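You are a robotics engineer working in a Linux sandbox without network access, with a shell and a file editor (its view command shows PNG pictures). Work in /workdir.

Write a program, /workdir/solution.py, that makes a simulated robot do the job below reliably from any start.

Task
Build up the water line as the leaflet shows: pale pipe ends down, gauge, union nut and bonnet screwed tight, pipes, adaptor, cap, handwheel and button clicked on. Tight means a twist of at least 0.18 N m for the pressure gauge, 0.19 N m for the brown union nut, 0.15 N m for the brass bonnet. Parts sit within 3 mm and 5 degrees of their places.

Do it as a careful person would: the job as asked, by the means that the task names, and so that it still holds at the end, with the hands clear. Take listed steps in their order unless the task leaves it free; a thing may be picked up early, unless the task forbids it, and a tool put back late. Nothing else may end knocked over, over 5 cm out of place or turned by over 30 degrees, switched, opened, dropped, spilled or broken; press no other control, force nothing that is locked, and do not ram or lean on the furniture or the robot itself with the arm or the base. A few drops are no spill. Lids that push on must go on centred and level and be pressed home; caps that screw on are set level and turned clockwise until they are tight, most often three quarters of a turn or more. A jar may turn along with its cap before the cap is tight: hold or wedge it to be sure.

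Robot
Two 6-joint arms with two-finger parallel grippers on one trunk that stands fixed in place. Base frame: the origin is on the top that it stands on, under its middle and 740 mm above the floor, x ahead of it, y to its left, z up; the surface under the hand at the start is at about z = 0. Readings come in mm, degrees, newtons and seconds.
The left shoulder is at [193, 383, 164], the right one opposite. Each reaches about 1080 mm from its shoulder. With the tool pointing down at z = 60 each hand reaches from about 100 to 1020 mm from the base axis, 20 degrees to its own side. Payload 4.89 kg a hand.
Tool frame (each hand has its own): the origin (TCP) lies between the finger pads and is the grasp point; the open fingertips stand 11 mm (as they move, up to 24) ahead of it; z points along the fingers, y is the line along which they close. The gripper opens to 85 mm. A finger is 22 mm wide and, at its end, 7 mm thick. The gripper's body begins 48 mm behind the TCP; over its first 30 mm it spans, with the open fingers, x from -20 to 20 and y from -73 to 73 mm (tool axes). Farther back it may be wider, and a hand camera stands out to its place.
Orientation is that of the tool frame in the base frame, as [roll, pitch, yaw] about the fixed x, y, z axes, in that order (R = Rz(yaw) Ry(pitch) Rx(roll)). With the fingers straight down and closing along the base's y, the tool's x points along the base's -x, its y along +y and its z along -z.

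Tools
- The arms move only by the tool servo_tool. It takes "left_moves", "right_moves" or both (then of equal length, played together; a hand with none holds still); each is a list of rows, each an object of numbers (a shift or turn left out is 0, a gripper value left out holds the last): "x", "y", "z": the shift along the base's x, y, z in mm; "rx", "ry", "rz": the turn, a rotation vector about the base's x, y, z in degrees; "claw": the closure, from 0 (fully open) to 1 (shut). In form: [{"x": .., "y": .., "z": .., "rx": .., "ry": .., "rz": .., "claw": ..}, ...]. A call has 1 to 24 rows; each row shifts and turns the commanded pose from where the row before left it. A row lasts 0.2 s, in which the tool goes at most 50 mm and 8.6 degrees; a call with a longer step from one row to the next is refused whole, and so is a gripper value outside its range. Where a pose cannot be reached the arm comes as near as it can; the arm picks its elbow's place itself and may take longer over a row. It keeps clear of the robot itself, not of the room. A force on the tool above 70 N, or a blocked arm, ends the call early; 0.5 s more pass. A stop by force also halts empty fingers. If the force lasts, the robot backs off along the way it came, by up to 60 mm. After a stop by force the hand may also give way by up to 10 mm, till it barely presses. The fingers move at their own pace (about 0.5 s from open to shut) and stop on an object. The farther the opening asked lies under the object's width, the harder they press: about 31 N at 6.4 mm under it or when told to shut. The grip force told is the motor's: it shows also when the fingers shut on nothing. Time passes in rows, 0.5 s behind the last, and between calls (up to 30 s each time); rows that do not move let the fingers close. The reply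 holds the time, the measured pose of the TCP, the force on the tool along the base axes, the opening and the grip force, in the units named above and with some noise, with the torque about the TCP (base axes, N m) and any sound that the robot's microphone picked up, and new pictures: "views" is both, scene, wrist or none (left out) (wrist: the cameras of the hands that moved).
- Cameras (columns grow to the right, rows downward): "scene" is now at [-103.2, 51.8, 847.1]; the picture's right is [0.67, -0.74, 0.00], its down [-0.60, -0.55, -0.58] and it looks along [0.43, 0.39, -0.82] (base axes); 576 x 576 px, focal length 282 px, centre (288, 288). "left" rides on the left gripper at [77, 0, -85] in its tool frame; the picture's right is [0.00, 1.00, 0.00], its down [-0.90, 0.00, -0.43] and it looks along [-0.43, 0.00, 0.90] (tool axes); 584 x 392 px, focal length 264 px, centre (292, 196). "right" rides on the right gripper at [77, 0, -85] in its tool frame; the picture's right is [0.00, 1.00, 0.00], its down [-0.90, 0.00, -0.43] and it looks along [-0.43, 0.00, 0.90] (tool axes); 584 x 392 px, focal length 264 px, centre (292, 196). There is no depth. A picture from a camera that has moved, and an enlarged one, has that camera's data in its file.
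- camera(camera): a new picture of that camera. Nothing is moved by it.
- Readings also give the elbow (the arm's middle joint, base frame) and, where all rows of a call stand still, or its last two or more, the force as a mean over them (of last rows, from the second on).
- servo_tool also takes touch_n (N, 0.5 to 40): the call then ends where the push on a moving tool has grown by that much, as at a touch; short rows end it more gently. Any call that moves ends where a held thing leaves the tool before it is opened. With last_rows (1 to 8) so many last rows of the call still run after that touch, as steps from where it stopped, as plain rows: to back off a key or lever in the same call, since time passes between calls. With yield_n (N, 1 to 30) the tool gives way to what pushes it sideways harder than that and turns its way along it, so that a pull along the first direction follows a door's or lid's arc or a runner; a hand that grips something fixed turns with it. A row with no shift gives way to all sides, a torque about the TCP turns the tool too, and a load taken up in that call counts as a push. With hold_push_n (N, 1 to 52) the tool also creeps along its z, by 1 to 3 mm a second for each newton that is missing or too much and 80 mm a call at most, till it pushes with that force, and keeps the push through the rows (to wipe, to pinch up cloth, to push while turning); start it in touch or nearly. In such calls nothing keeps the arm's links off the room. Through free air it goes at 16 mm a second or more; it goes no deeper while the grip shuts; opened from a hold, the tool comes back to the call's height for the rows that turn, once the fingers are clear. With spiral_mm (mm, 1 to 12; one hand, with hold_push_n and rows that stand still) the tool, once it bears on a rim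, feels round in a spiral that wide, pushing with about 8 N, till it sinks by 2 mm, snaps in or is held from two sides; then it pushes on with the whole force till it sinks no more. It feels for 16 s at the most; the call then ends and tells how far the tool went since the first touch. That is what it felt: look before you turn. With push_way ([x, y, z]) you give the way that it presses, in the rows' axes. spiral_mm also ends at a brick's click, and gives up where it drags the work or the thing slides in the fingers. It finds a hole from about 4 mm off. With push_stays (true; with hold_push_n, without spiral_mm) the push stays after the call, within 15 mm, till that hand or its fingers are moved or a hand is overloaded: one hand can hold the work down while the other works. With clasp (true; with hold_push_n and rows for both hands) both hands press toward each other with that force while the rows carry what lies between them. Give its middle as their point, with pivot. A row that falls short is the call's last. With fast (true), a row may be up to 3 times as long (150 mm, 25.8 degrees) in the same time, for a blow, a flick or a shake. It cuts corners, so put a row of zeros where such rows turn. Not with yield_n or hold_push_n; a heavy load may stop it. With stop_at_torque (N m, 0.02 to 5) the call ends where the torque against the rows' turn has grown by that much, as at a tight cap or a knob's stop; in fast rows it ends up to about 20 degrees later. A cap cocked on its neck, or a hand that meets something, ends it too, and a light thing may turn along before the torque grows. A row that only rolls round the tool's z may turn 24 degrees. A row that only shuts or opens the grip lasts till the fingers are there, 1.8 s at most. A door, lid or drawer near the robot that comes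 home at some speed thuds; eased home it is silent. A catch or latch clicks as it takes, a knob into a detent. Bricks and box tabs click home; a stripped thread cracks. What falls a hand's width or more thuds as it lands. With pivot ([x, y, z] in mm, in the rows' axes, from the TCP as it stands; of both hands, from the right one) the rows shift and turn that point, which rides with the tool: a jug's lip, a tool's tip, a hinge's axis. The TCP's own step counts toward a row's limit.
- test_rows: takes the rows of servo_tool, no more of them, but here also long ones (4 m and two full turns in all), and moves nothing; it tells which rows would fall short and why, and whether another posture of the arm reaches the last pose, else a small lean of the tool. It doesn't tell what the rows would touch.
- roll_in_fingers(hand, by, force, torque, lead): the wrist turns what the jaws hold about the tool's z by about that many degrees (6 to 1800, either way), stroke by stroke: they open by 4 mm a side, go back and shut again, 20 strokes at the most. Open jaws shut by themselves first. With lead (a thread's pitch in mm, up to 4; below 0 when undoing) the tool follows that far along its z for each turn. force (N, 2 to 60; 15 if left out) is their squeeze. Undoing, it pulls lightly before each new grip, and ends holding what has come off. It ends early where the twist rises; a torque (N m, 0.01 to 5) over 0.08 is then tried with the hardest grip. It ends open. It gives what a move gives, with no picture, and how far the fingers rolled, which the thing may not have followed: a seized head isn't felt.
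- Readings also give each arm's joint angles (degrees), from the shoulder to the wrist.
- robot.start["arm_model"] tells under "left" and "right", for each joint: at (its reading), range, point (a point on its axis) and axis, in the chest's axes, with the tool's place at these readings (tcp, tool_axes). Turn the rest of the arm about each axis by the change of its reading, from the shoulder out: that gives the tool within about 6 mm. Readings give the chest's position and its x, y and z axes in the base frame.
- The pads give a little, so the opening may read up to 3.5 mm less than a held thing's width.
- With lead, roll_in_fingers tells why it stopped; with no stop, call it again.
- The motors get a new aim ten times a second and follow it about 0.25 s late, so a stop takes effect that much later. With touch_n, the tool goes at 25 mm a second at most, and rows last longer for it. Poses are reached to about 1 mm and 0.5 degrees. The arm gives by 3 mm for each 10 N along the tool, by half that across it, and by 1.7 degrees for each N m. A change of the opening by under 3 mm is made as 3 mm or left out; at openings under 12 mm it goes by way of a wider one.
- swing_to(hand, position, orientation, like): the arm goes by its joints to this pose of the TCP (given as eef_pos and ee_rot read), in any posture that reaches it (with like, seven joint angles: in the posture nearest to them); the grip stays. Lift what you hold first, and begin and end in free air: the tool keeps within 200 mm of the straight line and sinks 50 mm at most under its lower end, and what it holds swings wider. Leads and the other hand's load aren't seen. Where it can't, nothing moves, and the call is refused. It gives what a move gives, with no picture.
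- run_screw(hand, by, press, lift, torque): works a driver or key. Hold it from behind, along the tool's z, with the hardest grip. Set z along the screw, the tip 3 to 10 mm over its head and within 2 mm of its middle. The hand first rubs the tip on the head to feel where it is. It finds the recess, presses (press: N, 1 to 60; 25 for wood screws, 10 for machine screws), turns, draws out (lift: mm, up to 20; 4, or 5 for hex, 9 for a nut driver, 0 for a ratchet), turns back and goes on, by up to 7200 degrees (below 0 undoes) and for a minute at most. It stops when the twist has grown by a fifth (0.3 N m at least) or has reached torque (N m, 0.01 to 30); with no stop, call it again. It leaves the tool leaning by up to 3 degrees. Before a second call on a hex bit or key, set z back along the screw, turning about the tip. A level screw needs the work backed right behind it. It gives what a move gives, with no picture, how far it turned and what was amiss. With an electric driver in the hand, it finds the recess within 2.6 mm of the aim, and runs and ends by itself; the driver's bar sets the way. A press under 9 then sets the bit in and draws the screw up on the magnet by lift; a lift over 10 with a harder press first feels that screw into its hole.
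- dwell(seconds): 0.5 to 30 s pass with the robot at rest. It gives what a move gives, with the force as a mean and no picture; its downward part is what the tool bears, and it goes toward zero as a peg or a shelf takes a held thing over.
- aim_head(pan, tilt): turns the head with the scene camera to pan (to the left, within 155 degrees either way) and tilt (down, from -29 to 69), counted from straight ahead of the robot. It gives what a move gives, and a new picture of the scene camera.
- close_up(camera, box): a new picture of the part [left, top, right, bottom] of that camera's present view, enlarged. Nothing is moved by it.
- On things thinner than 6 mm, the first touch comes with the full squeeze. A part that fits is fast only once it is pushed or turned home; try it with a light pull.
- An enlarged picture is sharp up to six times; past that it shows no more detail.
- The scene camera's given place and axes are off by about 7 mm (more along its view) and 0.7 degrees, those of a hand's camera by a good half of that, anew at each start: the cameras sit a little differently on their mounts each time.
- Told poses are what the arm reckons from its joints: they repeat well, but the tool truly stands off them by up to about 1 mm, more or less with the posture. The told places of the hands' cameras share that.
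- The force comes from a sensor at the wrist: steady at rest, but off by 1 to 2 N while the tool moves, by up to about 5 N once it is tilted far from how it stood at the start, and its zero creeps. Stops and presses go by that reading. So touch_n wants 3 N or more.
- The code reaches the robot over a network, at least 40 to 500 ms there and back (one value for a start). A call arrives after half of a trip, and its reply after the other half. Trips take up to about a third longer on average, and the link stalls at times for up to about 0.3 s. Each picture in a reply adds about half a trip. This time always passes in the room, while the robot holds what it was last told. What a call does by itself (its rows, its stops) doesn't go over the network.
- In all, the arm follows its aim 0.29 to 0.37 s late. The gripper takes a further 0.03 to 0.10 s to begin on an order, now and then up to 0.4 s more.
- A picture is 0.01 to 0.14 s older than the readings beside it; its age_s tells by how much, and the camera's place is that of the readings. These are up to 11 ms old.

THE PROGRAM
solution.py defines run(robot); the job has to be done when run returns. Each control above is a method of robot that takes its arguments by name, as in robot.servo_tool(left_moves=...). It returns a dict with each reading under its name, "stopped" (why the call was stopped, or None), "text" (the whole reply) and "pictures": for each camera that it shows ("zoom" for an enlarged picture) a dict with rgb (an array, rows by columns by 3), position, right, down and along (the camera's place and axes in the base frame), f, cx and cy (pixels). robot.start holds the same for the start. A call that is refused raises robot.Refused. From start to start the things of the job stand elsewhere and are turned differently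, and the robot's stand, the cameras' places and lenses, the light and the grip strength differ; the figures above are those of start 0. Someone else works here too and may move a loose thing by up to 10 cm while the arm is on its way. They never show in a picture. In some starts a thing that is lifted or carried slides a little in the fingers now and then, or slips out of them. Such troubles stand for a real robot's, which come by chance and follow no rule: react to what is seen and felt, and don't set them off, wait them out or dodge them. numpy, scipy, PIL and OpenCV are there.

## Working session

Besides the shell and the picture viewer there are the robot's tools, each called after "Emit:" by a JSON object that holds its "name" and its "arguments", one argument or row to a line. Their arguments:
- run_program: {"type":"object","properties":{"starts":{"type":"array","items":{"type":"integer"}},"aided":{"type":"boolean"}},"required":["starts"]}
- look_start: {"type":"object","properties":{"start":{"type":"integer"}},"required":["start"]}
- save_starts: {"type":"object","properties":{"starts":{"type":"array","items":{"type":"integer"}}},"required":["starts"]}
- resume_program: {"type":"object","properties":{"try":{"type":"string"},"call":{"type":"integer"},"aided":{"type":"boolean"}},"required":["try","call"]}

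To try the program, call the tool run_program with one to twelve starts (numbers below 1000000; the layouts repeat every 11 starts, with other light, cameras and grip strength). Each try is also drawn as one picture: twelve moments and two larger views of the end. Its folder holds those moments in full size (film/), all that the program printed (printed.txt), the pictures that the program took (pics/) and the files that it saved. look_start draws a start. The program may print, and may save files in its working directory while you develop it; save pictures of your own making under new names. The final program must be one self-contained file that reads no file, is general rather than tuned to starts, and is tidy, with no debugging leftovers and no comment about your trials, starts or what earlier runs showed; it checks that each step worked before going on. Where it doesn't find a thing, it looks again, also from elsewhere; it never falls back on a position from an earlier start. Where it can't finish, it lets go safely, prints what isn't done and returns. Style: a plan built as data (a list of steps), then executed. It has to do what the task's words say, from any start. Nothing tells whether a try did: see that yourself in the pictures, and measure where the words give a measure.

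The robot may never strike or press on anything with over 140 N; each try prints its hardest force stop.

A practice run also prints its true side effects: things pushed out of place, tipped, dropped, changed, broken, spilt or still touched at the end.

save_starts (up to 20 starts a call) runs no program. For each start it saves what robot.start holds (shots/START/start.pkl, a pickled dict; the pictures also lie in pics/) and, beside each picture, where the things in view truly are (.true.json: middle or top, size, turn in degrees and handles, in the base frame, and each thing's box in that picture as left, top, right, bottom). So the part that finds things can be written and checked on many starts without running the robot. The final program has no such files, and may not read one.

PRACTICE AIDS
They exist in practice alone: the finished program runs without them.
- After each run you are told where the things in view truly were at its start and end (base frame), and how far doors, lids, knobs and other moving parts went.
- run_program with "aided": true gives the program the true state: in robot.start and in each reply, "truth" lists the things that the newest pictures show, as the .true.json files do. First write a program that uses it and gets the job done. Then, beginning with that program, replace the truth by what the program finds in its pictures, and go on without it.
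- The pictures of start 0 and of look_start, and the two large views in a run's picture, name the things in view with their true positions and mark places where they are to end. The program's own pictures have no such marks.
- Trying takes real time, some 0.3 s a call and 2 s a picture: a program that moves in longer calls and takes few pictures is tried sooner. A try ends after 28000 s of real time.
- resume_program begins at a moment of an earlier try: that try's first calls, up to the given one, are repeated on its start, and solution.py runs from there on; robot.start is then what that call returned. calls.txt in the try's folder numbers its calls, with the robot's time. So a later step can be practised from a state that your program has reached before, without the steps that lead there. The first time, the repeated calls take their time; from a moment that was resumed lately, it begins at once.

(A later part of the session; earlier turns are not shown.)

```bash
cd /workdir && cat src/30_data.py src/40_arm.py
```

```text
# ---------------------------------------------------------------- the kit

@dataclass(frozen=True, eq=False)
class Part:
    name: str
    shape: Shape
    bands: tuple          # where fingers may hold it: (lowest height, highest height, width); the first is for fitting
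    tips: float           # the fingertips' height on the part when it is held from above for fitting
    squeeze: float = 85   # how far under its width the jaws are told to shut
    soft: bool = False    # whether the grip squashes it

    @cached_property
    def skin(self):
        return self.shape.skin(1.4)


def pipe(name, length, tips):
    outline = Shape((11, 0, "pale"), (12.5, 0.5, "pale"), (12.5, 20, "brown"), (12.5, length - 0.2, "brown"),
                    (11, length, "brown"))
    return Part(name, outline, ((2, length - 1, 25),), tips)


LONG_PIPE = pipe("long brown pipe", 85, tips=62)
SHORT_PIPE = pipe("short brown pipe", 52, tips=30)
ADAPTOR = Part("blue adaptor", Shape(
    (12.8, 0, "blue"), (17, 0, "blue"), (16.9, 30, "blue"), (10.2, 30, "brass"), (10, 42.6, "brass"),
    (6, 42.6, "brass"), (6, 18, "blue"), (12.8, 18, "blue"), rough=[2]), ((0, 30, 34),), tips=10)
STRAINER = Part("orange strainer washer", Shape(
    (0, 0, "steel"), (5, 0, "steel"), (5.3, 12.3, "orange"), (9.3, 12.3, "orange"), (9.4, 16, "orange"),
    (3.9, 16, "orange"), (3.9, 12, "black"), (0, 12, "black")), ((12, 16, 18.5), (0, 12, 10.3)), tips=11, squeeze=3)
GAUGE = Part("pressure gauge", Shape(
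    (10, 0, "brass"), (15.4, 0, "brass"), (15.4, 17, "brass"), (6.7, 17, "brass"), (6.7, 24, "black"),
    (24, 24, "black"), (26, 26, "black"), (26.3, 41, "steel"), (26.5, 46, "steel"), (24.5, 46.4, "white"),
    (0, 46.4, "white"), (0, 14, "brass"), (10, 14, "brass"), rough=[0, 1, 2, 3, 4, 12]), ((26, 46, 52.5),), tips=27)
GASKET = Part("black union gasket", Shape(
    (9, 0, "black"), (12, 0, "black"), (12, 7.2, "black"), (18, 7.2, "black"), (18, 11.2, "black"),
    (8.9, 11, "black")), ((7, 11, 36), (0, 7, 24)), tips=6, squeeze=12, soft=True)
TAIL = Part("brown union tail", Shape(
    (6, 0, "brown"), (8.2, 0, "brown"), (8.5, 5.5, "brown"), (18.5, 5.5, "brown"), (18.5, 9.8, "brown"),
    (16, 10.1, "brown"), (16, 35, "brown"), (12.75, 35, "brown"), (12.75, 17, "brown"), (6, 17, "brown")),
    ((11, 35, 31.5), (5, 10, 37)), tips=16)
NUT = Part("brown union nut", Shape(
    (20.7, 0, "brown"), (26.5, 0, "brown"), (26.6, 20.8, "brown"), (25, 23, "brown"), (16.6, 23, "brown"),
    (16.7, 18.7, "brown"), (20.7, 18.7, "brown"), rough=[1, 2]), ((0, 21, 53),), tips=5)
CAP = Part("white test cap", Shape(
    (12.8, 0, "white"), (16.3, 0, "white"), (16.3, 20.5, "white"), (14.1, 24.2, "white"), (0, 24.2, "white"),
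    (0, 19.5, "white"), (12.8, 19.5, "white")), ((0, 22, 32.5),), tips=7)
JUMPER = Part("brass jumper", Shape(
    (0, 0, "red"), (8.6, 0, "red"), (8.7, 3, "brass"), (9, 4.8, "brass"), (3, 5.2, "brass"), (3, 28.8, "brass"),
    (0, 29, "brass")), ((6, 29, 6), (0, 5, 18)), tips=20)
BONNET = Part("brass bonnet", Shape(
    (4.2, 0, "brass"), (9.7, 0, "brass"), (10, 8, "brass"), (14.1, 8, "brass"), (14.1, 22, "brass"),
    (4.2, 22, "brass"), (4.3, 56.5, "brass"), (0, 56.5, "brass"), (0, 20, "brass"), (4.2, 20, "brass"),
    rough=[3, 4]), ((8, 22, 31), (24, 57, 9)), tips=11)
DOME = Part("chrome cover dome", Shape(
    (24, 0, "steel"), (26.1, 0, "steel"), (25.3, 10, "steel"), (24, 18, "steel"), (17, 22.4, "steel"),
    (5.1, 23, "steel"), (5.1, 20, "steel"), (17, 19.5, "steel"), (22, 17, "steel")), ((0, 11, 52),), tips=2.5)
HANDWHEEL = Part("red handwheel", Shape(
    (4.7, 0, "red"), (8.5, 0, "red"), (8.5, 10, "red"), (23.3, 10, "red"), (23.5, 20, "red"), (22, 22.2, "red"),
    (5.4, 21.6, "red"), (5.4, 16, "red"), (0, 16, "red"), (0, 13, "red"), (4.7, 13, "red"), rough=[3, 4]),
    ((10, 21, 46),), tips=7)
BUTTON = Part("blue index button", Shape(
    (0, 0, "blue"), (4.7, 0, "blue"), (4.7, 4.7, "blue"), (8.4, 4.7, "blue"), (8.5, 11.8, "blue"), (7, 13.4, "blue"),
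    (0, 13.4, "blue")), ((5, 12, 17),), tips=6)

PARTS = (LONG_PIPE, SHORT_PIPE, ADAPTOR, STRAINER, GAUGE, GASKET, TAIL, NUT, CAP, JUMPER, BONNET, DOME,
         HANDWHEEL, BUTTON)


@dataclass(frozen=True, eq=False)
class Port:
    """An upright opening of the manifold, whose origin is on the bench under its middle and whose y runs along it."""
    offset: float
    outer: float
    inner: float
    finished: float       # how tall it is with all its parts on

    RIM = 70.2
    middle, reach = np.array([0, 0, RIM]), 20

    @property
    def frame(self):
        return pose((0, self.offset, 0))

    @cached_property
    def shape(self):
        return Shape((self.inner, 0, "brown"), (self.outer, 0, "brown"), (self.outer, self.RIM, "brown"),
                     (self.inner, self.RIM, "brown"))

    def edges(self, eye):
        points, directions = self.shape.edges(eye)
        rim = points[:, 2] == self.RIM
        return points[rim], directions[rim]


VALVE, UNION, TEE = PORTS = Port(-95, 14.6, 10.65, 136), Port(0, 19.1, 12.25, 145), Port(95, 16.3, 12.8, 200)


class Rims:
    """The rims of all three ports, as one model."""
    middle, reach = Port.middle, 115

    @staticmethod
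    def edges(eye):
        rims = [placed(port.frame, port.edges(eye - port.frame[:3, 3])) for port in PORTS]
        return [np.concatenate(series) for series in zip(*rims)]


BOARD = (40, 140, 20)      # half width, half length and height of the manifold's board
RUN = (17, 136, 56)        # the same of the pipe run on it
EASEL_SLOPE = 1.4          # of the stands on which the leaflets lean back


# ---------------------------------------------------------------- the arm

CAMERA = np.array([77.0, 0.0, -85.0])      # in the tool frame
FINGERS_DOWN = pitch(180)


def fingertips(opening):
    """How far the fingertips stand ahead of the TCP."""
    return float(np.sqrt(57 ** 2 - (opening / 2 - 4.5) ** 2) - 31.5)


def balls(points, radius):
    return np.c_[points, np.full(len(points), radius)]


def gaps(bodies, other):
    """How far each of many bodies of balls keeps from another one."""
    spans = (cdist(body[:, :3], other[:, :3]) - other[:, 3] - body[:, 3:] for body in bodies)
    return np.array([span.min(initial=np.inf) for span in spans])


def pad_points(opening):
    """Points on the two fingers, in the tool frame."""
    half, tip = opening / 2, fingertips(opening)
    pad = lattice(np.linspace(-11, 11, 7), half + np.array([0, 3.5, 7]), tip - np.array([0, 8, 20, 36]))
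    back = lattice([-8, -3, 3, 8], [half + 13], tip - np.array([6, 16, 28]))
    finger = np.r_[pad, back]
    return np.r_[finger, finger * [1, -1, 1]]


def hand_balls(opening):
    """Balls (x, y, z, radius) that fill the hand behind the fingers, with its camera, in the tool frame."""
    half, tip = opening / 2, fingertips(opening)
    links = np.array([[0, half + 12, tip - 42], [0, half + 17, tip - 52], [0, 0.7 * half + 27, 0.5 * tip - 66],
                      [0, 0.45 * half + 37, -80], [0, half / 2 + 6, tip - 58], [0, 20, -62], [0, 0, -62]])
    links = np.r_[links + [7, 0, 0], links - [7, 0, 0]]
    return np.r_[balls(np.r_[links, links * [1, -1, 1]], 14),
                 balls(lattice([0], [0], [-110, -140, -175, -210, -242, -265]), 46),
                 balls(lattice([68, 88], [-12, 12], [-97, -115]), 19),
                 balls(lattice([-43], [-10, 10], [-94, -120]), 19)]


def lowest_of_hand(tool, opening):
    hand = np.r_[hand_balls(opening), balls(pad_points(opening), -2)]
    return float(np.min(apply(tool, hand[:, :3])[:, 2] - hand[:, 3]))


class Arm:
    """Kinematics of one six-joint arm. Joint values come as rows of six; the left arm mirrors the right one."""

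    UPPER, FORE, OFFSET, WRIST, TOOL, LINK = 425.0, 392.0, 134.0, 100.0, 242.0, 72.0
    LOW, HIGH = np.array([-165, -80, 12, -60, 18, -171]), np.array([165, 100, 162, 265, 162, 171])
    MAST = np.array([[-65.0, 0, 0], [-90.0, 0, 600]])

    def __init__(self, side, start):
        self.shoulder = np.array(start["chest position"]) + start["arm_model"][side]["point"][0]
        self.mirror = np.array([1, 1 if side == "right" else -1, 1])
        self.halts = np.empty((0, 6))      # the joint values at which the controller would not go on

    def _links(self, joints):
        pan, lift, elbow, bend, swing, roll = np.radians(joints).T[..., None]
        ahead = np.c_[np.cos(pan), np.sin(pan), 0 * pan]
        aside = np.cross(UP, ahead)
        dip = lift + elbow - bend
        link = ahead * np.cos(dip) - UP * np.sin(dip)
        z = aside * np.cos(swing) - (UP * np.cos(dip) + ahead * np.sin(dip)) * np.sin(swing)
        x = -link * np.cos(roll) - np.cross(z, link) * np.sin(roll)
        upper = self.UPPER * (ahead * np.sin(lift) + UP * np.cos(lift))
        fore = self.FORE * (ahead * np.sin(lift + elbow) + UP * np.cos(lift + elbow))
        return [vector * self.mirror for vector in (aside, upper, fore, link, x, z)]

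    def tool(self, joints):
        """The tool's pose for each row of joint values."""
        aside, upper, fore, link, x, z = self._links(joints)
        tcp = self.shoulder + upper + fore + self.OFFSET * aside + self.WRIST * link + self.TOOL * z
        frames = np.tile(np.eye(4), (len(joints), 1, 1))
        frames[:, :3] = np.stack([x, np.cross(z, x), z, tcp], -1)
        return frames

    def joints(self, frames):
        """Joint values for each tool pose, elbow up; a row of NaN where it is out of reach."""
        frames = np.asarray(frames)
        x, z = frames[:, :3, 0] * self.mirror, frames[:, :3, 2] * self.mirror
        centre = (frames[:, :3, 3] - self.shoulder) * self.mirror - self.TOOL * z
        with np.errstate(invalid="ignore"):
            span = np.hypot(centre[:, 0], centre[:, 1])
            pan = np.arctan2(centre[:, 1], centre[:, 0]) - np.arcsin(self.OFFSET / span)
            ahead = np.c_[np.cos(pan), np.sin(pan), 0 * pan]
            swing = np.arccos(dot(z, np.cross(UP, ahead)))
            dip = np.arctan2(-dot(z, ahead), -z[:, 2])
            link = ahead * np.cos(dip)[:, None] - UP * np.sin(dip)[:, None]
            out, up = dot(centre - self.WRIST * link, ahead), centre[:, 2] - self.WRIST * link[:, 2]
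            elbow = np.arccos((out ** 2 + up ** 2 - self.UPPER ** 2 - self.FORE ** 2) / (2 * self.UPPER * self.FORE))
            lift = np.arctan2(out, up) - np.arctan2(self.FORE * np.sin(elbow), self.UPPER + self.FORE * np.cos(elbow))
            roll = np.arctan2(-dot(x, np.cross(z, link)), -dot(x, link))
            joints = np.degrees(np.c_[pan, lift, elbow, lift + elbow - dip, swing, roll])
            joints[~((joints > self.LOW) & (joints < self.HIGH)).all(1) | (span < self.OFFSET + 20)] = np.nan
        return joints

    def link_balls(self, joints):
        """Centres of balls of the radius LINK that fill the arm from the elbow to the wrist."""
        aside, upper, fore, link = self._links(joints)[:4]
        shares = [(0, 138, 0), (0, 60, 0), (0, 0, 0), (0.2, 0, 0), (0.4, 0, 0), (0.6, 0, 0), (0.8, 0, 0),
                  (1.03, -10, 0), (1, 60, 0), (1, 134, -20), (1, 134, 40)]
        return np.stack([self.shoulder + upper + a * fore + b * aside + c * link for a, b, c in shares], 1)

    def upper_gap(self, joints, columns):
        """How far the shoulder's housing and the upper arm keep from upright columns (x, y, top, radius)."""
        aside, upper = (vector[:, None] for vector in self._links(joints)[:2])
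        shares = np.array([[0, 158], [0, 120], [0.13, 138], [0.26, 138], [0.4, 138], [0.55, 138]])
        offsets = (self.shoulder + shares[:, :1] * upper + shares[:, 1:] * aside)[:, :, None] - columns[:, :3]
        beside, above = norm(offsets[..., :2]) - columns[:, 3], offsets[..., 2]
        return np.hypot(np.maximum(beside, 0), np.maximum(above, 0)).min((1, 2), initial=np.inf) - 62

    def body(self, joints, opening):
        """For each row of joint values, balls (x, y, z, radius) that fill the whole arm with room to spare."""
        aside, upper = self._links(joints)[:2]
        shares = np.r_[[[0, 0, -100], [0, 0, 0], [0, 70, 0]], lattice([0, 0.25, 0.5, 0.75], [138], [0])]
        near = np.stack([self.shoulder + a * upper + b * aside + c * UP for a, b, c in shares], 1)
        fingers = lattice([-5, 5], np.array([-1, 1]) * (opening / 2 + 5), fingertips(opening) - np.array([6, 18, 30]))
        hand = np.r_[hand_balls(opening), balls(fingers, 10)]
        centres = np.concatenate([apply_all(self.tool(joints), hand[:, :3]), near, self.link_balls(joints)], 1)
        radii = np.r_[hand[:, 3], np.full(centres.shape[1] - len(hand), self.LINK + 8)]
        return np.dstack([centres, np.tile(radii, (len(joints), 1))])

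    def covers(self, joints, points):
        """Which of the points (one list for each row of joint values) lie in the base, shoulder or upper arm."""
        aside, upper = (vector[:, None] for vector in self._links(joints)[:2])
        root = self.shoulder + 138 * aside
        return (segment_distance(points, self.shoulder * [1, 1, 0], self.shoulder) < 78) \
            | (segment_distance(points, self.shoulder, root) < 72) | (segment_distance(points, root, root + upper) < 72)

    def self_gap(self, joints, opening):
        """How much nearer the controller lets the arm come to the robot's own body."""
        aside, upper, fore, link, x, z = (vector[:, None] for vector in self._links(joints))
        wrist = self.shoulder + upper + fore + self.OFFSET * aside
        hand = np.array([[0, opening / 2 + 2, 2, 25], [0, -opening / 2 - 2, 2, 25], [84, 0, -102, 23],
                         [0, opening / 5 + 33, -53, 37], [0, -opening / 5 - 33, -53, 37], [0, 0, -150, 47],
                         [0, 0, -215, 47], [0, 0, -280, 47], [-43, 0, -110, 21]])
        centres = wrist + self.WRIST * link + hand[:, :1] * x + hand[:, 1:2] * np.cross(z, x) \
            + (self.TOOL + hand[:, 2:3]) * z
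        centres = np.concatenate([centres, wrist + np.array([[13], [94]]) * link], 1)
        radii = np.r_[hand[:, 3], 75, 75]
        root = self.shoulder + 136 * aside
        body = np.minimum(segment_distance(centres, root, root + upper) - 78.5,
                          segment_distance(centres, self.shoulder * [1, 1, 0], self.shoulder) - 89)
        body = np.minimum(body, segment_distance(centres, *self.MAST) - 50) - radii
        forearm = segment_distance(centres[:, :5], self.shoulder + upper, self.shoulder + upper + fore) - 50 - radii[:5]
        elbow = self.shoulder + upper + np.array([[0], [70], [140]]) * aside
        mast = segment_distance(np.concatenate([elbow, elbow[:, 2:] - 0.3 * upper], 1), *self.MAST) - 90
        return np.concatenate([body, forearm, mast], 1).min(1)
```

```bash
cd /workdir && cat src/50_view.py src/60_plan.py
```

```text
# ---------------------------------------------------------------- pictures

def behind_fingers(tool, opening, eye, points):
    """Which points the fingers and their links hide from the eye, or nearly."""
    half, tip = opening / 2, fingertips(opening)
    eye, points = apply(invert(tool), eye), apply(invert(tool), points)
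    hidden = np.zeros(len(points), bool)
    for box in ([(-12, half - 1, tip - 45), (12, half + 14, tip + 1)],
                [(-21, half - 6, -90), (21, half + 36, tip - 38)], [(-24, -1, -90), (24, 45, -46)]):
        for side in (1, -1):
            with np.errstate(divide="ignore", invalid="ignore"):
                cuts = (np.array(box)[:, None] * [1, side, 1] - eye) / (points - eye)
            enter, leave = cuts.min(0).max(1), cuts.max(0).min(1)
            hidden |= (enter < leave) & (enter < 1)
    return hidden


class Lens:
    """A hand camera's pose and optics, with the fingers that stand in front of it."""

    def __init__(self, frame, focal, centre, size, tool, opening):
        self.frame, self.focal, self.centre, self.size = frame, focal, centre, size
        self.tool, self.opening = tool, opening

    @property
    def eye(self):
        return self.frame[:3, 3]

    def project(self, points):
        local = (points - self.eye) @ self.frame[:3, :3]
        return self.centre + self.focal * local[..., :2] / np.maximum(local[..., 2:], 1)

    def rays(self, pixels):
        return unit(np.c_[(pixels - self.centre) / self.focal, np.ones(len(pixels))]) @ self.frame[:3, :3].T

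    def scale(self, points):
        """Pixels to the millimetre at these points."""
        return self.focal / np.maximum((points - self.eye) @ self.frame[:3, 2], 1)

    def within(self, pixels):
        return ((pixels > 2) & (pixels < self.size - 3)).all(-1)

    def sees(self, points):
        return self.within(self.project(points)) & ~behind_fingers(self.tool, self.opening, self.eye, points)


class View(Lens):
    """A picture of a hand camera."""

    def __init__(self, picture, mount, tool, opening):
        axes = Rotation.from_matrix(np.column_stack([picture["right"], picture["down"], picture["along"]]))
        self.told = pose(picture["position"], axes.as_rotvec(degrees=True))
        self.rgb, self.widened, self.fits = picture["rgb"], {}, None
        centre = np.array([picture["cx"], picture["cy"]]) - 0.5
        super().__init__(self.told @ mount, picture["f"], centre, np.array(self.rgb.shape[1::-1]), tool, opening)

    @cached_property
    def smooth(self):
        return cv2.GaussianBlur(self.rgb.astype(np.float32), (0, 0), 0.9)

    @property
    def colours(self):
        red, green, blue = np.moveaxis(np.log(self.smooth + 4), -1, 0)
        return np.stack([red - green, blue - green, (red + green + blue) / 3], -1)

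    def find_tone(self, points):
        """The middling hue at these points."""
        return np.median(self.sample(self.colours, self.project(points[self.sees(points)])[:, None])[:, 0, :2], 0)

    def paint(self, tone):
        """Works out how well each pixel fits each material (0 to 255), given the bench's hue."""
        colours = self.colours
        off = norm(colours[::3, ::3, :2] - tone)
        colours -= np.median(colours[::3, ::3][off <= max(0.05, np.percentile(off, 5))], 0)
        chances = np.zeros((len(MATERIALS), *colours.shape[:2]), np.float32)
        for name, mean, spread in COLOURS:
            offset, layer = (colours - np.float32(mean)) / np.float32(spread), chances[MATERIALS.index(name)]
            np.maximum(layer, float(np.prod(spread)) ** -0.5 / (1 + np.einsum("ijk,ijk->ij", offset, offset) / 5) ** 2, layer)
        rays = self.rays(lattice(*[np.arange(0, side, 4) for side in self.size[::-1]])[:, ::-1])
        free = np.uint8(self.sees(self.eye + 300 * rays) & (rays[:, 2] < -0.3)).reshape(-1, self.size[0] // 4)
        free[-1] = free[:, -1] = 0
        self.fits = np.uint8(255.5 * cv2.resize(free, self.size.tolist()) * chances / np.maximum(chances.max(0), 3))

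    def pick(self, layers, layer, pixels):
        """Values from 0 to 1 out of a stack of byte images."""
        column, row = (np.clip(pixels[..., k] + 0.5, 0, int(self.size[k]) - 1).astype(np.int32) for k in (0, 1))
        return layers.ravel().take((layer * self.size[1] + row) * self.size[0] + column) / np.float32(255)

    def likeness(self, shape, frames, tolerance):
        """How well colours and edges agree with a shape on the bench, in each of these poses (0 to 1)."""
        areas, materials, edges, directions = shape.look(frames, self.eye, self.project)
        fits = self.pick(self.fits, np.maximum(materials, 0), areas)
        spilt = np.max([self.pick(self.fits, material, areas) for material in shape.main], 0) * (1 - fits)
        clear = self.edge_at(edges, directions, tolerance * self.focal / self.eye[2]).mean(1)
        return np.mean(fits, 1, where=materials > 0) * (1 - np.mean(spilt, 1, where=materials == 0)) * clear

    def project_plane(self, image, height):
        """An image of this view as it falls on the bench's cells at some height."""
        optics = np.array([[self.focal, 0, self.centre[0]], [0, self.focal, self.centre[1]], [0, 0, 1]])
        corner = np.r_[Bench.ORIGIN + Bench.CELL / 2, height] - self.eye
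        cells = np.column_stack([[0, Bench.CELL, 0], [Bench.CELL, 0, 0], corner])
        return cv2.warpPerspective(image, optics @ self.frame[:3, :3].T @ cells, Bench.SIZE[::-1],
                                   flags=cv2.WARP_INVERSE_MAP | cv2.INTER_NEAREST)

    @cached_property
    def relief(self):
        """For each of eight directions, how clearly an edge runs across it at each pixel (0 to 1)."""
        dx, dy = (cv2.Sobel(self.smooth, cv2.CV_32F, *order) / 8 for order in ((1, 0), (0, 1)))
        slopes = np.stack([norm(dx * float(np.cos(a)) + dy * float(np.sin(a))) for a in np.arange(8) * np.pi / 8])
        steepest = slopes.max(0)
        return np.uint8((slopes > 0.9 * steepest) * (255 * steepest ** 2 / (steepest ** 2 + 12)))

    def edge_at(self, pixels, directions, reach):
        """How clearly an edge runs in these directions, within some pixels of these."""
        size = 2 * int(reach) + 1
        if size not in self.widened:
            self.widened = dict(list(self.widened.items())[-1:])
            self.widened[size] = np.stack([cv2.dilate(layer, np.ones((size, size))) for layer in self.relief])
        layer = np.rint(np.arctan2(-directions[..., 0], directions[..., 1]) * 8 / np.pi).astype(int) % 8
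        return self.pick(self.widened[size], layer, pixels)

    def merit(self, points, directions, shifts, tolerance):
        """How well these edges lie on the picture's edges, within a tolerance, after each of the shifts."""
        ways = self.project(points + directions) - self.project(points)
        clear = self.edge_at(self.project(points + shifts[:, None]), ways, tolerance * self.scale(points.mean(0)))
        return np.average(clear, 1, norm(directions))

    @staticmethod
    def sample(image, pixels):
        pixels = pixels.astype(np.float32)
        return cv2.remap(image, pixels[..., 0], pixels[..., 1], cv2.INTER_LINEAR, borderMode=cv2.BORDER_REPLICATE)

    def across(self, points, directions):
        """Where edges should lie in the picture, and their normals there."""
        pixels = self.project(points)
        way = unit(self.project(points + 0.05 * directions) - pixels)
        return pixels, np.c_[way[:, 1], -way[:, 0]]

    def match(self, points, directions, distance):
        """The strongest nearby edge for each model point: its pixel, its normal and a weight (0 for none)."""
        pixels, normals = self.across(points, directions)
        reach = max(2, int(distance * self.scale(points.mean(0)) + 0.5))
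        line = pixels[:, None] + np.arange(-reach - 2, reach + 3)[:, None] * normals[:, None]
        beside = 1.5 * np.c_[-normals[:, 1], normals[:, 0]][:, None]
        colours = sum(self.sample(self.smooth, line + side * beside) for side in (-1, 0, 1)) / 3
        contrast = norm(colours[:, 2:] - colours[:, :-2]) / 2
        steps, middle = np.arange(-reach, reach + 1), contrast[:, 1:-1]
        peaks = middle * (middle >= contrast[:, :-2]) * (middle >= contrast[:, 2:]) * np.exp(-(steps / reach) ** 2)
        best = peaks.argmax(1)
        before, peak, after = (contrast[np.arange(len(points)), best + k] for k in range(3))
        offset = steps[best] + np.clip(0.5 * (before - after) / np.minimum(before - 2 * peak + after, -1e-6), -1, 1)
        found = pixels + offset[:, None] * normals
        return found, normals, norm(directions) * (peaks.max(1) > 1.2) * self.within(found) * peak / (peak + 4)

    def misfit(self, points, found, normals, weights):
        """Weighted distances, in mm at the points, between model points and their matched edges."""
        return dot(self.project(points) - found, normals) * weights / self.scale(points)


def visible_edges(model, frame, view, others=()):
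    """The model's edges, in its own frame, that neither the fingers nor the other (shape, pose) pairs hide."""
    points, directions = model.edges(apply(invert(frame), view.eye))
    seen = view.sees(apply(frame, points))
    for shape, other in others:
        seen &= ~shape.hides(apply(invert(other), view.eye), apply(invert(other) @ frame, points))
    return points[seen], directions[seen]


def steps(reach, step):
    """A lattice about zero, out to the reach along each axis."""
    return lattice(*[np.arange(-int(far / step), int(far / step) + 1) * step for far in reach])


def locate(model, views, guess, spread, reach, axes=np.eye(4), others=(), tolerance=0.5):
    """Lays a model's edges on those in the views; gives its pose and the share of its edges that were found.

    The model is shifted along the axes and turned about its middle: spread tells how far each of these six
    values may well lie from the guess (0: not at all), and reach how far they are searched.
    """
    spread, pivot = np.array(spread, float), pose(apply(guess, model.middle) - axes[:3, 3]) @ axes
    free, nominal = spread > 0, invert(pivot) @ guess

    def place(values):
        return pivot @ pose(values[:3], values[3:]) @ nominal

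    def oddness(values):
        return 0.012 * np.log1p((values[..., free] / spread[free]) ** 2).sum(-1)

    def search(turn):
        frame, shifts = place(np.r_[0, 0, 0, turn]), steps(reach[:3], 1.7 * tolerance)
        values = np.c_[shifts, np.tile(turn, (len(shifts), 1))]
        merits = -oddness(values)
        for view in views:
            edges = placed(frame, [half[::2] for half in visible_edges(model, frame, view, others)])
            if len(edges[0]) >= 6:
                merits += view.merit(*edges, shifts @ axes[:3, :3].T, tolerance) / len(views)
        return merits.max(), values[merits.argmax()]

    def refine(values):
        for distance in (2.6 * tolerance, 2 * tolerance, 0.7, 0.6):
            frame = place(values)
            seen = [(view, visible_edges(model, frame, view, others)) for view in views]
            seen = [(view, edges, view.match(*placed(frame, edges), distance))
                    for view, edges in seen if len(edges[0]) >= 12]
            if not seen:
                return values, 0.0

            def misfits(trial):
                values[free] = trial
                moved = place(values)
                return np.concatenate([view.misfit(apply(moved, edges[0]), *match) for view, edges, match in seen])

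            def residuals(trial):
                misfit = misfits(trial)
                softened = misfit / (1 + (3 * misfit / distance) ** 2) ** 0.25
                return np.r_[25 * softened * np.sqrt(len(seen) / len(misfit)), trial / spread[free]]

            left = misfits(least_squares(residuals, values[free], x_scale=spread[free], max_nfev=10).x)
        found = np.abs(left) < 0.4 * np.concatenate([match[2] for _, _, match in seen])
        return values, np.average(found, weights=np.concatenate([norm(edges[1]) for _, edges, _ in seen]))

    turns = steps(reach[3:], np.degrees(2.5 * tolerance / model.reach))
    starts = sorted(map(search, turns), key=lambda start: -start[0])[:3]
    values, support = max((refine(values) for _, values in starts), key=lambda end: end[1] - oddness(end[0]))
    return place(values), float(support)


# ---------------------------------------------------------------- keeping clear

class Bench:
    """What stands on the bench: a height map of the fixed things, and the poses of the parts."""

    CELL = 2.0
    SIZE = (480, 1100)
    ORIGIN = np.array([-150.0, -1100.0])
    TALLEST = 280

    def __init__(self, bases):
        self.bases = bases
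        self.level = 0.0
        self.manifold = None
        self.others = np.full(self.SIZE, self.TALLEST, np.int16)      # heights of all that is no part of the job
        self.places = {}
        self.fitted = []
        self.idle = np.empty((0, 4))      # balls that fill the arm which stands still

    @cached_property
    def cells(self):
        """The middle of each cell."""
        return (lattice(*map(np.arange, self.SIZE)).reshape(*self.SIZE, 2) + 0.5) * self.CELL + self.ORIGIN

    def index(self, points):
        cells = np.clip((points[..., :2] - self.ORIGIN) / self.CELL, 0, np.array(self.SIZE) - 1).astype(int)
        return cells[..., 0], cells[..., 1]

    def port(self, port):
        return self.manifold @ port.frame

    def on_board(self, places, margin=0):
        return (np.abs((places - self.manifold[:2, 3]) @ self.manifold[:2, :2]) < np.add(BOARD[:2], margin)).all(-1)

    def ground(self, places):
        """The points of the bench's top, or of the board's, at these places."""
        return np.c_[places, self.level + BOARD[2] * self.on_board(places)]

    def built(self):
        """The cells under the manifold's board and under the arms' bases."""
        return np.any([self.on_board(self.cells, 4)] + [norm(self.cells - base[:2]) < 88 for base in self.bases], 0)

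    def solids(self, but):
        """The ports and the fitted parts, each as (shape, pose), but for one."""
        return [(port.shape, self.port(port)) for port in PORTS if port is not but] \
            + [(part.shape, self.places[part]) for part in self.fitted if part is not but]

    def covered(self, margin):
        """The cells under the parts, or within a margin of them."""
        cells = np.zeros(self.SIZE, np.uint8)
        for part, frame in self.places.items():
            cv2.fillConvexPoly(cells, cv2.convexHull(np.column_stack(self.index(apply(frame, part.skin))[::-1])), 1)
        return cv2.dilate(cells, disc_kernel(margin)) > 0

    def columns(self, finished=False):
        """The ports and what is on them, now or in the end, as upright columns (x, y, top, radius)."""
        ports = [(*self.port(port)[:2, 3], *((self.level + port.finished, 27) if finished else (port.RIM, port.outer)))
                 for port in PORTS if self.manifold is not None]
        parts = [(*apply(frame, part.shape.height * UP), part.shape.radius)
                 for part, frame in self.places.items() if frame[2, 3] > self.level + 50 and lean(frame) < 20]
        return np.reshape(ports + parts, (-1, 4))

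    def heights(self, without=(), finished=False):
        """The height of each cell, without some parts, and if so asked with room for the finished line."""
        heights = self.others.copy()
        solids = [apply(frame, part.skin) for part, frame in self.places.items() if part not in without]
        if self.manifold is not None:
            solids += [disc(column[3]) + column[:3] for column in self.columns(finished)[:len(PORTS)]]
            solids += [apply(self.manifold, lattice(np.arange(-w, w + 1), np.arange(-l, l + 1), [h]))
                       for w, l, h in (BOARD, RUN)]
        for points in solids:
            np.maximum.at(heights, self.index(points), np.rint(points[:, 2] - self.level).astype(np.int16))
        return heights


@cache
def disc(radius):
    points = lattice(*[np.linspace(-radius, radius, int(1.4 * radius) + 2)] * 2, [0])
    return points[norm(points) <= radius]


def disc_kernel(radius):
    return cv2.getStructuringElement(cv2.MORPH_ELLIPSE, (2 * int(radius / Bench.CELL) + 1,) * 2)


class Planner:
    """Tells which postures are clear of the bench's things and of the robot itself, and finds ways between them."""

    WIDEST = 44
    OVERHEAD = (700, 570)      # the room that is farther ahead and higher than this is not seen, and not entered
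    DRAWN_IN = (-8, 86, 78, 90)      # the four middle joints with the hand high up, near the shoulder
    EFFORT = np.array([1.5, 1.5, 1.0, 0.8, 0.8, 0.5])

    def __init__(self, arm, bench, without=(), finished=False):
        self.arm, self.bench = arm, bench
        grown = [bench.heights(without, finished)]
        for count in range(self.WIDEST):
            form = cv2.MORPH_CROSS if count % 2 else cv2.MORPH_RECT
            grown.append(cv2.dilate(grown[-1], cv2.getStructuringElement(form, (3, 3))))
        self.grown, self.columns = np.stack(grown), bench.columns(finished)
        pans = np.arange(-180.0, 181)
        barred = pans[arm.upper_gap(np.c_[pans, np.zeros((len(pans), 5))], self.columns) < 2]
        self.pans = barred[barred < 0].max(initial=-180), barred[barred > 0].min(initial=180)

    def top(self, points, radius):
        """The greatest height within a radius of each point."""
        steps = np.minimum(np.rint(np.asarray(radius) / self.bench.CELL), self.WIDEST).astype(int)
        return self.grown[(steps, *self.bench.index(points))] + self.bench.level

    def _balls_clear(self, centres, radii):
        above = [centres[..., 2] - depth * radii > self.top(centres, width * radii)
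                 for width, depth in ((0.5, 1), (0.85, 0.87), (1, 0.53))]
        return np.all(above + [norm(np.maximum(self.OVERHEAD - centres[..., ::2], 0)) > radii], (0, 2))

    def clear(self, joints, opening, margin, load=None, under=0.7):
        """Which rows of joint values keep this margin; fingers and load keep only 'under' to what lies below."""
        result = (joints[:, 0] > self.pans[0]) & (joints[:, 0] < self.pans[1])
        result[result] = self.arm.self_gap(joints[result], opening) > min(margin, 12) - 4
        if result.any():
            frames, hand = self.arm.tool(joints[result]), hand_balls(opening)
            tips = pad_points(opening) if load is None else np.r_[pad_points(opening), load]
            tips, centres = apply_all(frames, tips), apply_all(frames, hand[:, :3])
            result[result] = (tips[..., 2] - under > self.top(tips, margin)).all(1) \
                & self._balls_clear(centres, hand[:, 3] + margin) \
                & self._balls_clear(self.arm.link_balls(joints[result]), np.array(Arm.LINK + margin))
            result[result] = (gaps(self.arm.body(joints[result], opening), self.bench.idle) > margin) \
                & (self.arm.upper_gap(joints[result], self.columns) > 2)
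        return result

    def in_sight(self, eyes, joints, target, nearest):
        """Which camera places see a target past the things farther than 'nearest' from it, and past the arm."""
        line = target + np.linspace(0, 1, 40)[:, None] * (eyes[:, None] - target)
        hidden = (line[..., 2] < self.top(line, 6)) & (norm((line - target)[..., :2]) > nearest)
        return ~(hidden | self.arm.covers(joints, line)).any(1)

    def rate(self, stops, opening, start=None):
        """The cost of each series of tool poses (first axis: the series): infinite unless all of it is clear."""
        count, length = stops.shape[:2]
        joints = self.arm.joints(stops.reshape(-1, 4, 4)).reshape(count, length, 6)
        passing = np.abs(np.diff(joints, axis=1)).max((1, 2), initial=0) < 60
        cost = np.full(count, np.inf)
        for margin, price in ((2, 60), (4, 25), (8, 8), (14, 0)):
            for stop in range(length):
                passing[passing] = self.clear(joints[passing, stop], opening, margin)
            cost[passing] = price
        cost += np.maximum(0, np.abs(joints[..., 4] - 90).max(1) - 45)
        cost += 100 * (np.abs(joints[:, :, None] - self.arm.halts).max(3) < 10).any(1).sum(1)
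        if start is not None:
            cost += 0.03 * np.abs(joints[:, -1] - start) @ self.EFFORT
        return np.nan_to_num(cost, nan=np.inf, posinf=np.inf)

    def between(self, start, end):
        """Joint values along the direct way, close enough to be checked and to be sent as rows."""
        tcp = self.arm.tool(np.linspace(start, end, 5))[:, :3, 3]
        count = max(np.abs(end - start).max() / 3, norm(np.diff(tcp, axis=0)).sum() / 12)
        return np.linspace(start, end, int(count) + 2)[1:]

    def way(self, start, goal, opening, load=None):
        """Joint values along a clear way, or None. It leads by raised and halfway poses where it has to."""
        ends = self.arm.tool(np.array([start, goal]))
        stops = [pose((0, 0, rise)) @ end for end in ends for rise in (30, 70, 120, 190)]
        stops += [end @ along(-back) for end in ends for back in (50, 110)]
        drawn_in = np.linspace(start, goal, 3)
        drawn_in[:, 1:5] = self.DRAWN_IN
        nodes = np.r_[[start, goal], self.arm.joints(stops), drawn_in]
        random = np.random.default_rng(0)
        for margin, extra in ((16, 6), (8, 20), (4, 40), (2, 60)):
            blend = start + random.uniform(0, 1, (extra, 1)) * (goal - start)
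            frames = self.arm.tool(blend)
            frames[:, :3, 3] += random.uniform([-40, -90, 20], [160, 90, 220], (extra, 3))
            nodes = np.r_[nodes, self.arm.joints(frames)]
            nodes = nodes[np.isfinite(nodes[:, 0])]
            way = self._search(nodes, opening, load, margin)
            if way is not None:
                return way
        return None

    def _search(self, nodes, opening, load, margin):
        """The cheapest chain of direct ways from the first node to the second."""
        tcp = self.arm.tool(nodes)[:, :3, 3]
        usable = self.clear(nodes, opening, margin, load, margin)
        usable[1] = True
        lengths = norm((nodes[:, None] - nodes) * self.EFFORT) + 0.2 * norm(tcp[:, None] - tcp)
        queue, reached = [(0.0, 0.0, 0, 0)], {}
        while queue:
            _, cost, node, parent = heapq.heappop(queue)
            if node in reached:
                continue
            piece = self.between(nodes[parent], nodes[node]) if node else np.empty((0, 6))
            if node and not self._piece_clear(piece, tcp[:2], opening, load, margin):
                continue
            reached[node] = np.r_[reached.get(parent, piece), piece]
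            if node == 1:
                return reached[node]
            for other in np.flatnonzero(usable):
                total = cost + lengths[node, other] + 3
                heapq.heappush(queue, (total + lengths[other, 1], total, other, node))
        return None

    def _piece_clear(self, piece, ends, opening, load, margin):
        """The margin holds along the way; close to the two ends, which are given, a small one does."""
        tight = piece[~self.clear(piece, opening, margin, load, margin)]
        near = norm(self.arm.tool(tight)[:, None, :3, 3] - ends).min(1) < 45
        return near.all() and self.clear(tight, opening, 1.5, load).all()
```

```bash
cd /workdir && cat src/62_chart.py src/65_grip.py src/70_hand.py
```

```text
# ---------------------------------------------------------------- charting the bench

def climb(rate, row, step):
    """The best site near a row of x, y, z and heading, with its rating."""
    for share in (1, 0.6, 0.3):
        rows = row + lattice([-1, 0, 1], [-1, 0, 1], [0], [-1, 0, 1] if step[3] else [0]) * step * share
        ratings = rate(sites(rows))
        row = rows[ratings.argmax()]
    return float(ratings.max()), row


def likely_rests(rate, shape, spots, count):
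    """For each way that a shape can rest, its best few poses near the spots, best first: (rating, pose)."""
    found = []
    for rest in shape.rests if len(spots) else ():
        resting, turn = shape.resting(rest), 30 * (0 < rest < 180)
        headings = np.arange(0, 360, turn or 360)
        rows = np.c_[np.repeat(spots, len(headings), 0), np.tile(headings, len(spots))]
        frames = sites(rows) @ resting
        ratings = np.concatenate([rate(shape, some, 3) for some in np.array_split(frames, len(rows) // 500 + 1)])
        for _ in range(count):
            best = ratings.argmax()
            ratings[norm(frames[:, :3, 3] - frames[best, :3, 3]) < 0.7 * shape.reach] = -1
            rating, row = climb(lambda frames: rate(shape, frames @ resting, 1.5), rows[best],
                                np.array([2.5, 2.5, 0, 0.3 * turn]))
            found.append((rating, sites([row])[0] @ resting))
    return sorted(found, key=lambda candidate: -candidate[0])


def find_manifold(view):
    """The manifold's likeliest pose in a view, by the colours of its board, its run and its valve: (rating, pose)."""
    sides, lengthwise = np.array([-1, 1]), np.linspace(-125, 125, 9)
    marks = [("wood", lattice(30 * sides, lengthwise, [BOARD[2]])),
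             ("brown", lattice([-4, 4], [-22, 0, 22, 72, 95, 118], [48])),
             ("brass", lattice([-6, 0, 6], [-112, -95, -78], [48])),
             ("bench", np.r_[lattice(56 * sides, lengthwise, [0]), lattice([-25, 25], 156 * sides, [0])])]

    def rate(frames):
        return np.prod([0.05 + view.pick(view.fits, MATERIALS.index(name), view.project(apply_all(frames, points))).mean(1)
                        for name, points in marks], 0)

    rows = lattice(np.arange(150, 650, 12), view.eye[1] + np.arange(-480, 480, 12), [0], np.arange(0, 360, 12))
    likely = rows[np.argsort(-rate(sites(rows)))[:8]]
    rating, row = max((climb(rate, row, np.array([6, 6, 0, 5])) for row in likely), key=lambda end: end[0])
    return rating, sites([row])[0]


def opened(mask, radius):
    return cv2.morphologyEx(mask, cv2.MORPH_OPEN, disc_kernel(radius))


def overlap(part, frame, other, other_frame):
    """Whether one of two parts has its middle over the other."""
    axes = [apply(pose, [[0, 0, 0], [0.01, 0, shape.height]])[:, :2] for shape, pose in ((part.shape, frame), (other.shape, other_frame))]
    return segment_distance(axes[0].mean(0), *axes[1]) < other.shape.radius \
        or segment_distance(axes[1].mean(0), *axes[0]) < part.shape.radius


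class Chart:
    """Reads from views of the bench where the parts rest and how tall all else is."""

    LEVELS = (3, 7, 12, 18, 25, 33, 42, 52, 64, 78, 94, 112, 134, 160, 190, 230, Bench.TALLEST)

    def __init__(self, bench, views):
        self.bench, self.views = bench, views
        bare = [cv2.erode(np.uint8(view.fits[0] == 255), np.ones((3, 3))) for view in views]
        self.solid = [np.all([view.project_plane(mask, bench.level + level) == 0 for view, mask in zip(views, bare)], 0)
                      for level in self.LEVELS]
        self.taken = self.solid[0] & ~bench.built()
        low = np.uint8((self.solid[1] | self.solid[2]) & ~bench.built())
        small = opened(low - opened(low, 36), 2)
        self.loose = cv2.morphologyEx(small, cv2.MORPH_CLOSE, disc_kernel(20)) > 0

    def others(self, known):
        """The heights of what rises from the cells that no view shows bare, the known cells left out."""
        footprint = cv2.dilate(opened(np.uint8(self.taken & ~known), 2), disc_kernel(4)) * ~known
        heights, rising = np.zeros(Bench.SIZE, np.int16), footprint
        for solid, above in zip(self.solid, self.LEVELS[1:]):
            rising = cv2.dilate(rising, disc_kernel(4)) * footprint * solid
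            heights[rising > 0] = above
        return np.minimum(heights, self.ceiling(footprint))

    def ceiling(self, footprint):
        """What no view can tell: things beside the bases are low, and the long ones at the far side are easels."""
        ahead = self.bench.cells[..., 0]
        easels = cv2.morphologyEx(footprint, cv2.MORPH_OPEN, np.ones((1, 151))) * (np.abs(ahead - 585) < 130) > 0
        depth = ahead - np.maximum.accumulate(np.where(easels, -np.inf, ahead), 0)
        ceiling = np.where(easels, 12 + EASEL_SLOPE * depth, Bench.TALLEST)
        return np.where(ahead < self.bench.bases[0][0], Bench.TALLEST / 2, ceiling).astype(np.int16)

    def rate(self, shape, frames, tolerance):
        """A shape's likeness in the views that show it best, lessened where the bench round it isn't bare."""
        ratings = np.sort([view.likeness(shape, frames, tolerance) for view in self.views], 0)
        points, materials = shape.look(frames, 1e6 * UP, lambda points: points[:, :2])[:2]
        crowding = np.mean(self.taken[self.bench.index(points)], 1, where=materials == 0)
        return np.array([0.25, 0.35, 0.4]) @ ratings[-3:] * (1 - 0.6 * crowding)

    def spots(self, shape, cells, ground):
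        """Places among these cells, on ground of this height, where some views show much of a shape's colours."""
        height = self.bench.level + ground + 12
        layers = [view.project_plane(view.fits[shape.main].max(0), height) for view in self.views]
        hints = np.sort(layers, 0)[-2] * (self.solid[1] | self.solid[2])
        likely = cells & (cv2.GaussianBlur(hints, (0, 0), 0.4 * shape.reach / Bench.CELL) > 40)
        stride = int(np.clip(shape.reach / 8 + 0.5, 2, 4))
        return self.bench.ground(self.bench.cells[::stride, ::stride][likely[::stride, ::stride]])

    def offers(self, part, doubts):
        """The likely poses of a part on the bench and on the board, as (rating, part, pose); doubts were found wrong."""
        ledges = self.bench.on_board(self.bench.cells) & ~self.bench.on_board(self.bench.cells, (RUN[0] - BOARD[0], 1))
        for cells, ground, count, trust in ((self.loose, 0, 5, 1.0), (ledges, BOARD[2], 2, 0.75)):
            for rating, frame in likely_rests(self.rate, part.shape, self.spots(part.shape, cells, ground), count):
                doubted = sum(part is other and overlap(part, frame, other, place) for other, place in doubts)
                yield rating * trust * 0.6 ** doubted, part, frame


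def assign(offers):
    """Gives each part the best of its offers, and no two the same place."""
    chosen = {}
    for rating, part, frame in sorted(offers, key=lambda offer: -offer[0]):
        taken = any(overlap(part, frame, other, place) for _, other, place in chosen.values())
        if rating > 0.2 and part not in chosen and not taken:
            chosen[part] = rating, part, frame
    return list(chosen.values())


# ---------------------------------------------------------------- grips

PLAY = 12           # how much wider than a part the jaws open
STANDOFF = 75       # from how far the hand looks at a part before it goes in to grip
STEEPEST = 66       # the greatest slant of the tool


@dataclass(frozen=True, eq=False)
class Grip:
    frame: np.ndarray      # the tool's pose in the part's frame
    width: float
    cost: float = 0.0


def fitting_grip(part):
    """The grip from straight above, in which a part is fitted."""
    width = part.bands[0][2]
    return Grip(along(part.tips + fingertips(width)) @ FINGERS_DOWN, width)


@cache
def slanted_grips(part):
    """The sound ways to hold a part across its axis, at any slant to it; long contact near its middle is best."""
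    grips, skin = [], part.shape.skin(3)
    spots = ((0, 2), (0, 5), (0, 9), (0, 14), (-7, 3.5), (7, 3.5))      # on the pad: aside, and back from its tip
    for rank, (low, high, width) in enumerate(part.bands):
        tip = fingertips(width)
        line = lattice([0], [0], np.arange(low, high + 0.1, 0.5))
        stations = np.r_[low - 6, np.linspace(low, high, min(7, int((high - low) / 3) + 2)), high + 3, high + 6]
        for angle, station, (aside, depth) in product(np.arange(-180, 180, 7.5), stations, spots):
            frame = along(station) @ FINGERS_DOWN @ pitch(angle) @ pose((aside, 0, depth - tip))
            contact, body = apply(invert(frame), line), apply(invert(frame), skin)
            held = line[(np.abs(contact[:, 0]) < 9.5) & (contact[:, 2] < tip - 2) & (contact[:, 2] > tip - 30), 2]
            in_the_way = (np.abs(body[:, 1]) > width / 2 + 0.6) & (np.abs(body[:, 0]) < 12.5) & (body[:, 2] < tip + 1)
            if len(held) < 5 or in_the_way.any() or body[:, 2].min() < -42:
                continue
            overhang = abs(np.clip(part.shape.weight, held[0], held[-1]) - part.shape.weight)
            scant = 1.5 * max(0, 18 - np.ptp(held)) + 8 * max(0, min(5, high - low) - np.ptp(held))
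            grips.append(Grip(frame, width, scant + overhang + 30 / depth + abs(aside) + 8 * rank))
    return sorted(grips, key=lambda grip: grip.cost)


def end_grips(part):
    """The ways to hold a short part that lies by its two ends."""
    length = part.shape.height
    return [Grip(along(length / 2) @ pitch(90) @ spin(side) @ along(depth - fingertips(length)), length, 50 - depth)
            for side in (90, -90) for depth in (4, 8) if length < 60]


def above_bench(tool, grip, gap=3, aloft=0):
    """Whether the hand, in this pose and grip, keeps off a bare top at height zero; aloft it may slant more."""
    return slant(tool) < STEEPEST + 0.6 * aloft and lowest_of_hand(tool, grip.width) > gap


@dataclass(frozen=True, eq=False)
class Righting:
    """A way to bring a part nearer to standing upright with one grip."""
    effort: float          # of this and of all that has to follow
    release: np.ndarray    # the pose over a bare top in which the part is let go
    drop: float            # how far over the top that is
    rest: int              # the lean to which it then falls
    grip: Grip = None      # one that will do, in the frame of Shape.resting


@cache
def rightings(part, rest):
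    """The rightings for a part that rests at this lean, best first. It is let go aloft only where it has to be."""
    shape, resting, found = part.shape, part.shape.resting(rest), []
    grips = [Grip(spin(turn) @ grip.frame, grip.width, grip.cost) for grip in slanted_grips(part) for turn in (0, 180)]
    grips = [grip for grip in grips if above_bench(resting @ grip.frame, grip)]
    grips.sort(key=lambda grip: grip.cost + 0.3 * slant(resting @ grip.frame))
    for leaning in {*range(0, rest, 5), *shape.rests}:
        falls = shape.settles[max(0, leaning - 7):leaning + 8]
        if np.ptp(falls) or falls[0] >= rest or (falls[0] and not rightings(part, falls[0])):
            continue
        effort = 1 + abs(leaning - falls[0]) / 50 + (rightings(part, falls[0])[0].effort if falls[0] else 0)
        for drop in (0, 6, 14, 24, 34, 44):
            release = along(drop) @ shape.resting(leaning)
            grip = next((grip for grip in grips if above_bench(release @ grip.frame, grip, aloft=drop)), None)
            if grip:
                found.append(Righting(effort + drop / 8 + grip.cost / 100, release, drop, falls[0], grip))
                if not drop:
                    break
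    return sorted(found, key=lambda righting: righting.effort)


# ---------------------------------------------------------------- the hand

def stitch(upper, lower):
    """One picture of two, with their exposures evened out along the seam."""
    gain = np.median((upper[-1] + 1.0) / (lower[0] + 1.0)) ** 0.5
    return np.vstack([upper / gain, lower * gain]).astype(np.float32)


class Hand:
    """Moves one hand and takes its pictures."""

    def __init__(self, robot, side):
        self.robot, self.side = robot, side
        self.arm = Arm(side, robot.start)
        self.reading = robot.start
        self.aim = self.pose        # the commanded pose, which the hand stands off while it presses
        self.mount = np.eye(4)      # how the camera truly sits, from where it is told to
        self.snaps = 0              # in how many moves a snap was heard
        self.tone = None            # the bench's hue in this camera
        self.first = self._view(robot.start["pictures"][side])

    def read(self, name):
        return np.array(self.reading[f"{self.side}_{name}"], float)

    @property
    def pose(self):
        turn = Rotation.from_euler("xyz", self.read("ee_rot"), degrees=True)
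        return pose(self.read("eef_pos"), turn.as_rotvec(degrees=True))

    @property
    def joints(self):
        return np.delete(self.read("joint angles"), 2)

    @property
    def opening(self):
        return float(self.read("width"))

    def twist(self, centre):
        """The torque on the hand about the upright line through a point, in N m."""
        return float(self.read("moment")[2] + np.cross(self.pose[:3, 3] - centre, self.read("ft_force"))[2] / 1000)

    def servo(self, rows, **options):
        """Sends rows (shift and turn) and tells whether the call was stopped early."""
        moves = [row if isinstance(row, dict) else dict(zip(("x", "y", "z", "rx", "ry", "rz"), map(float, row)))
                 for row in rows]
        self.reading = self._call("servo_tool", **{f"{self.side}_moves": moves}, **options)
        self.snaps += any(line.startswith("heard") and "snap" in line for line in self.reading["text"].splitlines())
        stopped, short = self.reading["stopped"] or "", "out of reach" in self.reading["text"]
        if stopped or short or "hold_push_n" in options:
            self.aim = self.pose
        else:
            for row in rows:
                if not isinstance(row, dict):
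                    self.aim = pose(self.aim[:3, 3] + row[:3], row[3:]) @ pose(-self.aim[:3, 3]) @ self.aim
        if stopped and "asked" not in stopped and "spiral_mm" not in options:
            raise Trouble(stopped)
        if short:
            self.arm.halts = np.r_[self.arm.halts, [self.joints]]
            raise Shortfall("the arm fell short of its way")
        return bool(stopped)

    def follow(self, frames, step=45.0, rest=0, **options):
        """Goes through these poses, at most 'step' a row, and rests for some rows; tells whether it was stopped."""
        rows, last = [], self.aim
        for frame in frames:
            change = difference(last, frame)
            count = int(max(norm(change[:3]) / step, norm(change[3:]) / 8.4)) + 1
            rows += [change / count] * count
            last = frame
        rows += [np.zeros(6)] * rest
        return any(self.servo(rows[first:first + 24], **options) for first in range(0, len(rows), 24))

    def travel(self, way, step=45.0):
        """Follows a planned way, with as few rows as keep to it."""
        frames, kept, last = self.arm.tool(way), [], self.aim
        for frame, following in zip(frames, frames[1:]):
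            change = difference(last, following)
            if norm(change[:3]) > step or norm(change[3:]) > 8.3:
                kept.append(frame)
                last = frame
        self.follow(kept + [frames[-1]], step, rest=2)
        miss = difference(self.pose, frames[-1])
        self.aim = self.pose
        if norm(miss[:3]) > 6 or norm(miss[3:]) > 3:
            raise Shortfall("the arm fell short of its way")

    def settle(self, frame, step=45.0):
        """Goes to a pose in free air; the next move starts from where the hand truly came to rest."""
        self.follow([frame], step, rest=1)
        self.aim = self.pose
        if norm(difference(self.aim, frame)[:3]) > 4:
            raise Shortfall("the arm fell short of its pose")

    def grip(self, opening):
        self.servo([{"claw": float(np.clip(1 - opening / 85, 0, 1))}])

    def holds(self, width):
        """Whether the fingers press on something about so wide."""
        return self.read("grasp_force") > 2 and 0.55 * width < self.opening < width + 5

    def press(self, depth, force):
        """Goes straight down, slowly, till it presses with a force; tells whether it came to that."""
        return self.follow([along(-depth) @ self.aim], 1.0, rest=1, touch_n=force)

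    def lens(self, tool):
        """The camera with the tool in this pose."""
        first = self.first
        return Lens(tool @ invert(first.tool) @ first.told @ self.mount, first.focal, first.centre, first.size,
                    tool, self.opening)

    def facing(self, eye, target, heading):
        """The tool's pose that turns the camera from a place toward a target, with the fingers to this heading."""
        ahead = unit(np.subtract(target, eye))
        right = unit(np.cross(spin(heading)[:3, 0], ahead))
        camera = pose(eye)
        camera[:3, :3] = np.column_stack([right, np.cross(ahead, right), ahead])
        return camera @ invert(self.lens(np.eye(4)).frame)

    def panorama(self):
        """The whole view at twice the sharpness, from four enlarged quarters."""
        width, height = self.first.size // 2
        tiles = [[self._zoom([x, y, x + width, y + height]) for x in (0, width)] for y in (0, height)]
        rows = [stitch(*(tile["rgb"].swapaxes(0, 1) for tile in row)).swapaxes(0, 1) for row in tiles]
        return self._view({**tiles[0][0], "rgb": np.uint8(np.minimum(stitch(*rows) + 0.5, 255))})

    def look(self, target=None, radius=None):
        """A picture: the whole view, or enlarged to hold a ball about a target."""
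        if target is None:
            return self._view(self._call("camera", camera=self.side)["pictures"][self.side])
        whole = self.lens(self.pose)
        ray = unit(target - whole.eye) @ whole.frame[:3, 2]
        half = np.clip(radius * whole.scale(target) / ray / whole.size[1], 1 / 12, 1 / 2) * whole.size
        centre = np.clip(whole.project(target), half, whole.size - half)
        return self._view(self._zoom(np.r_[centre - half, centre + half]))

    def _call(self, control, **arguments):
        try:
            return getattr(self.robot, control)(**arguments)
        except self.robot.Refused as refusal:
            raise Trouble(str(refusal)) from refusal

    def _zoom(self, box):
        return self._call("close_up", camera=self.side, box=np.rint(box).astype(int).tolist())["pictures"]["zoom"]

    def _view(self, picture):
        return View(picture, self.mount, self.pose, self.opening)
```

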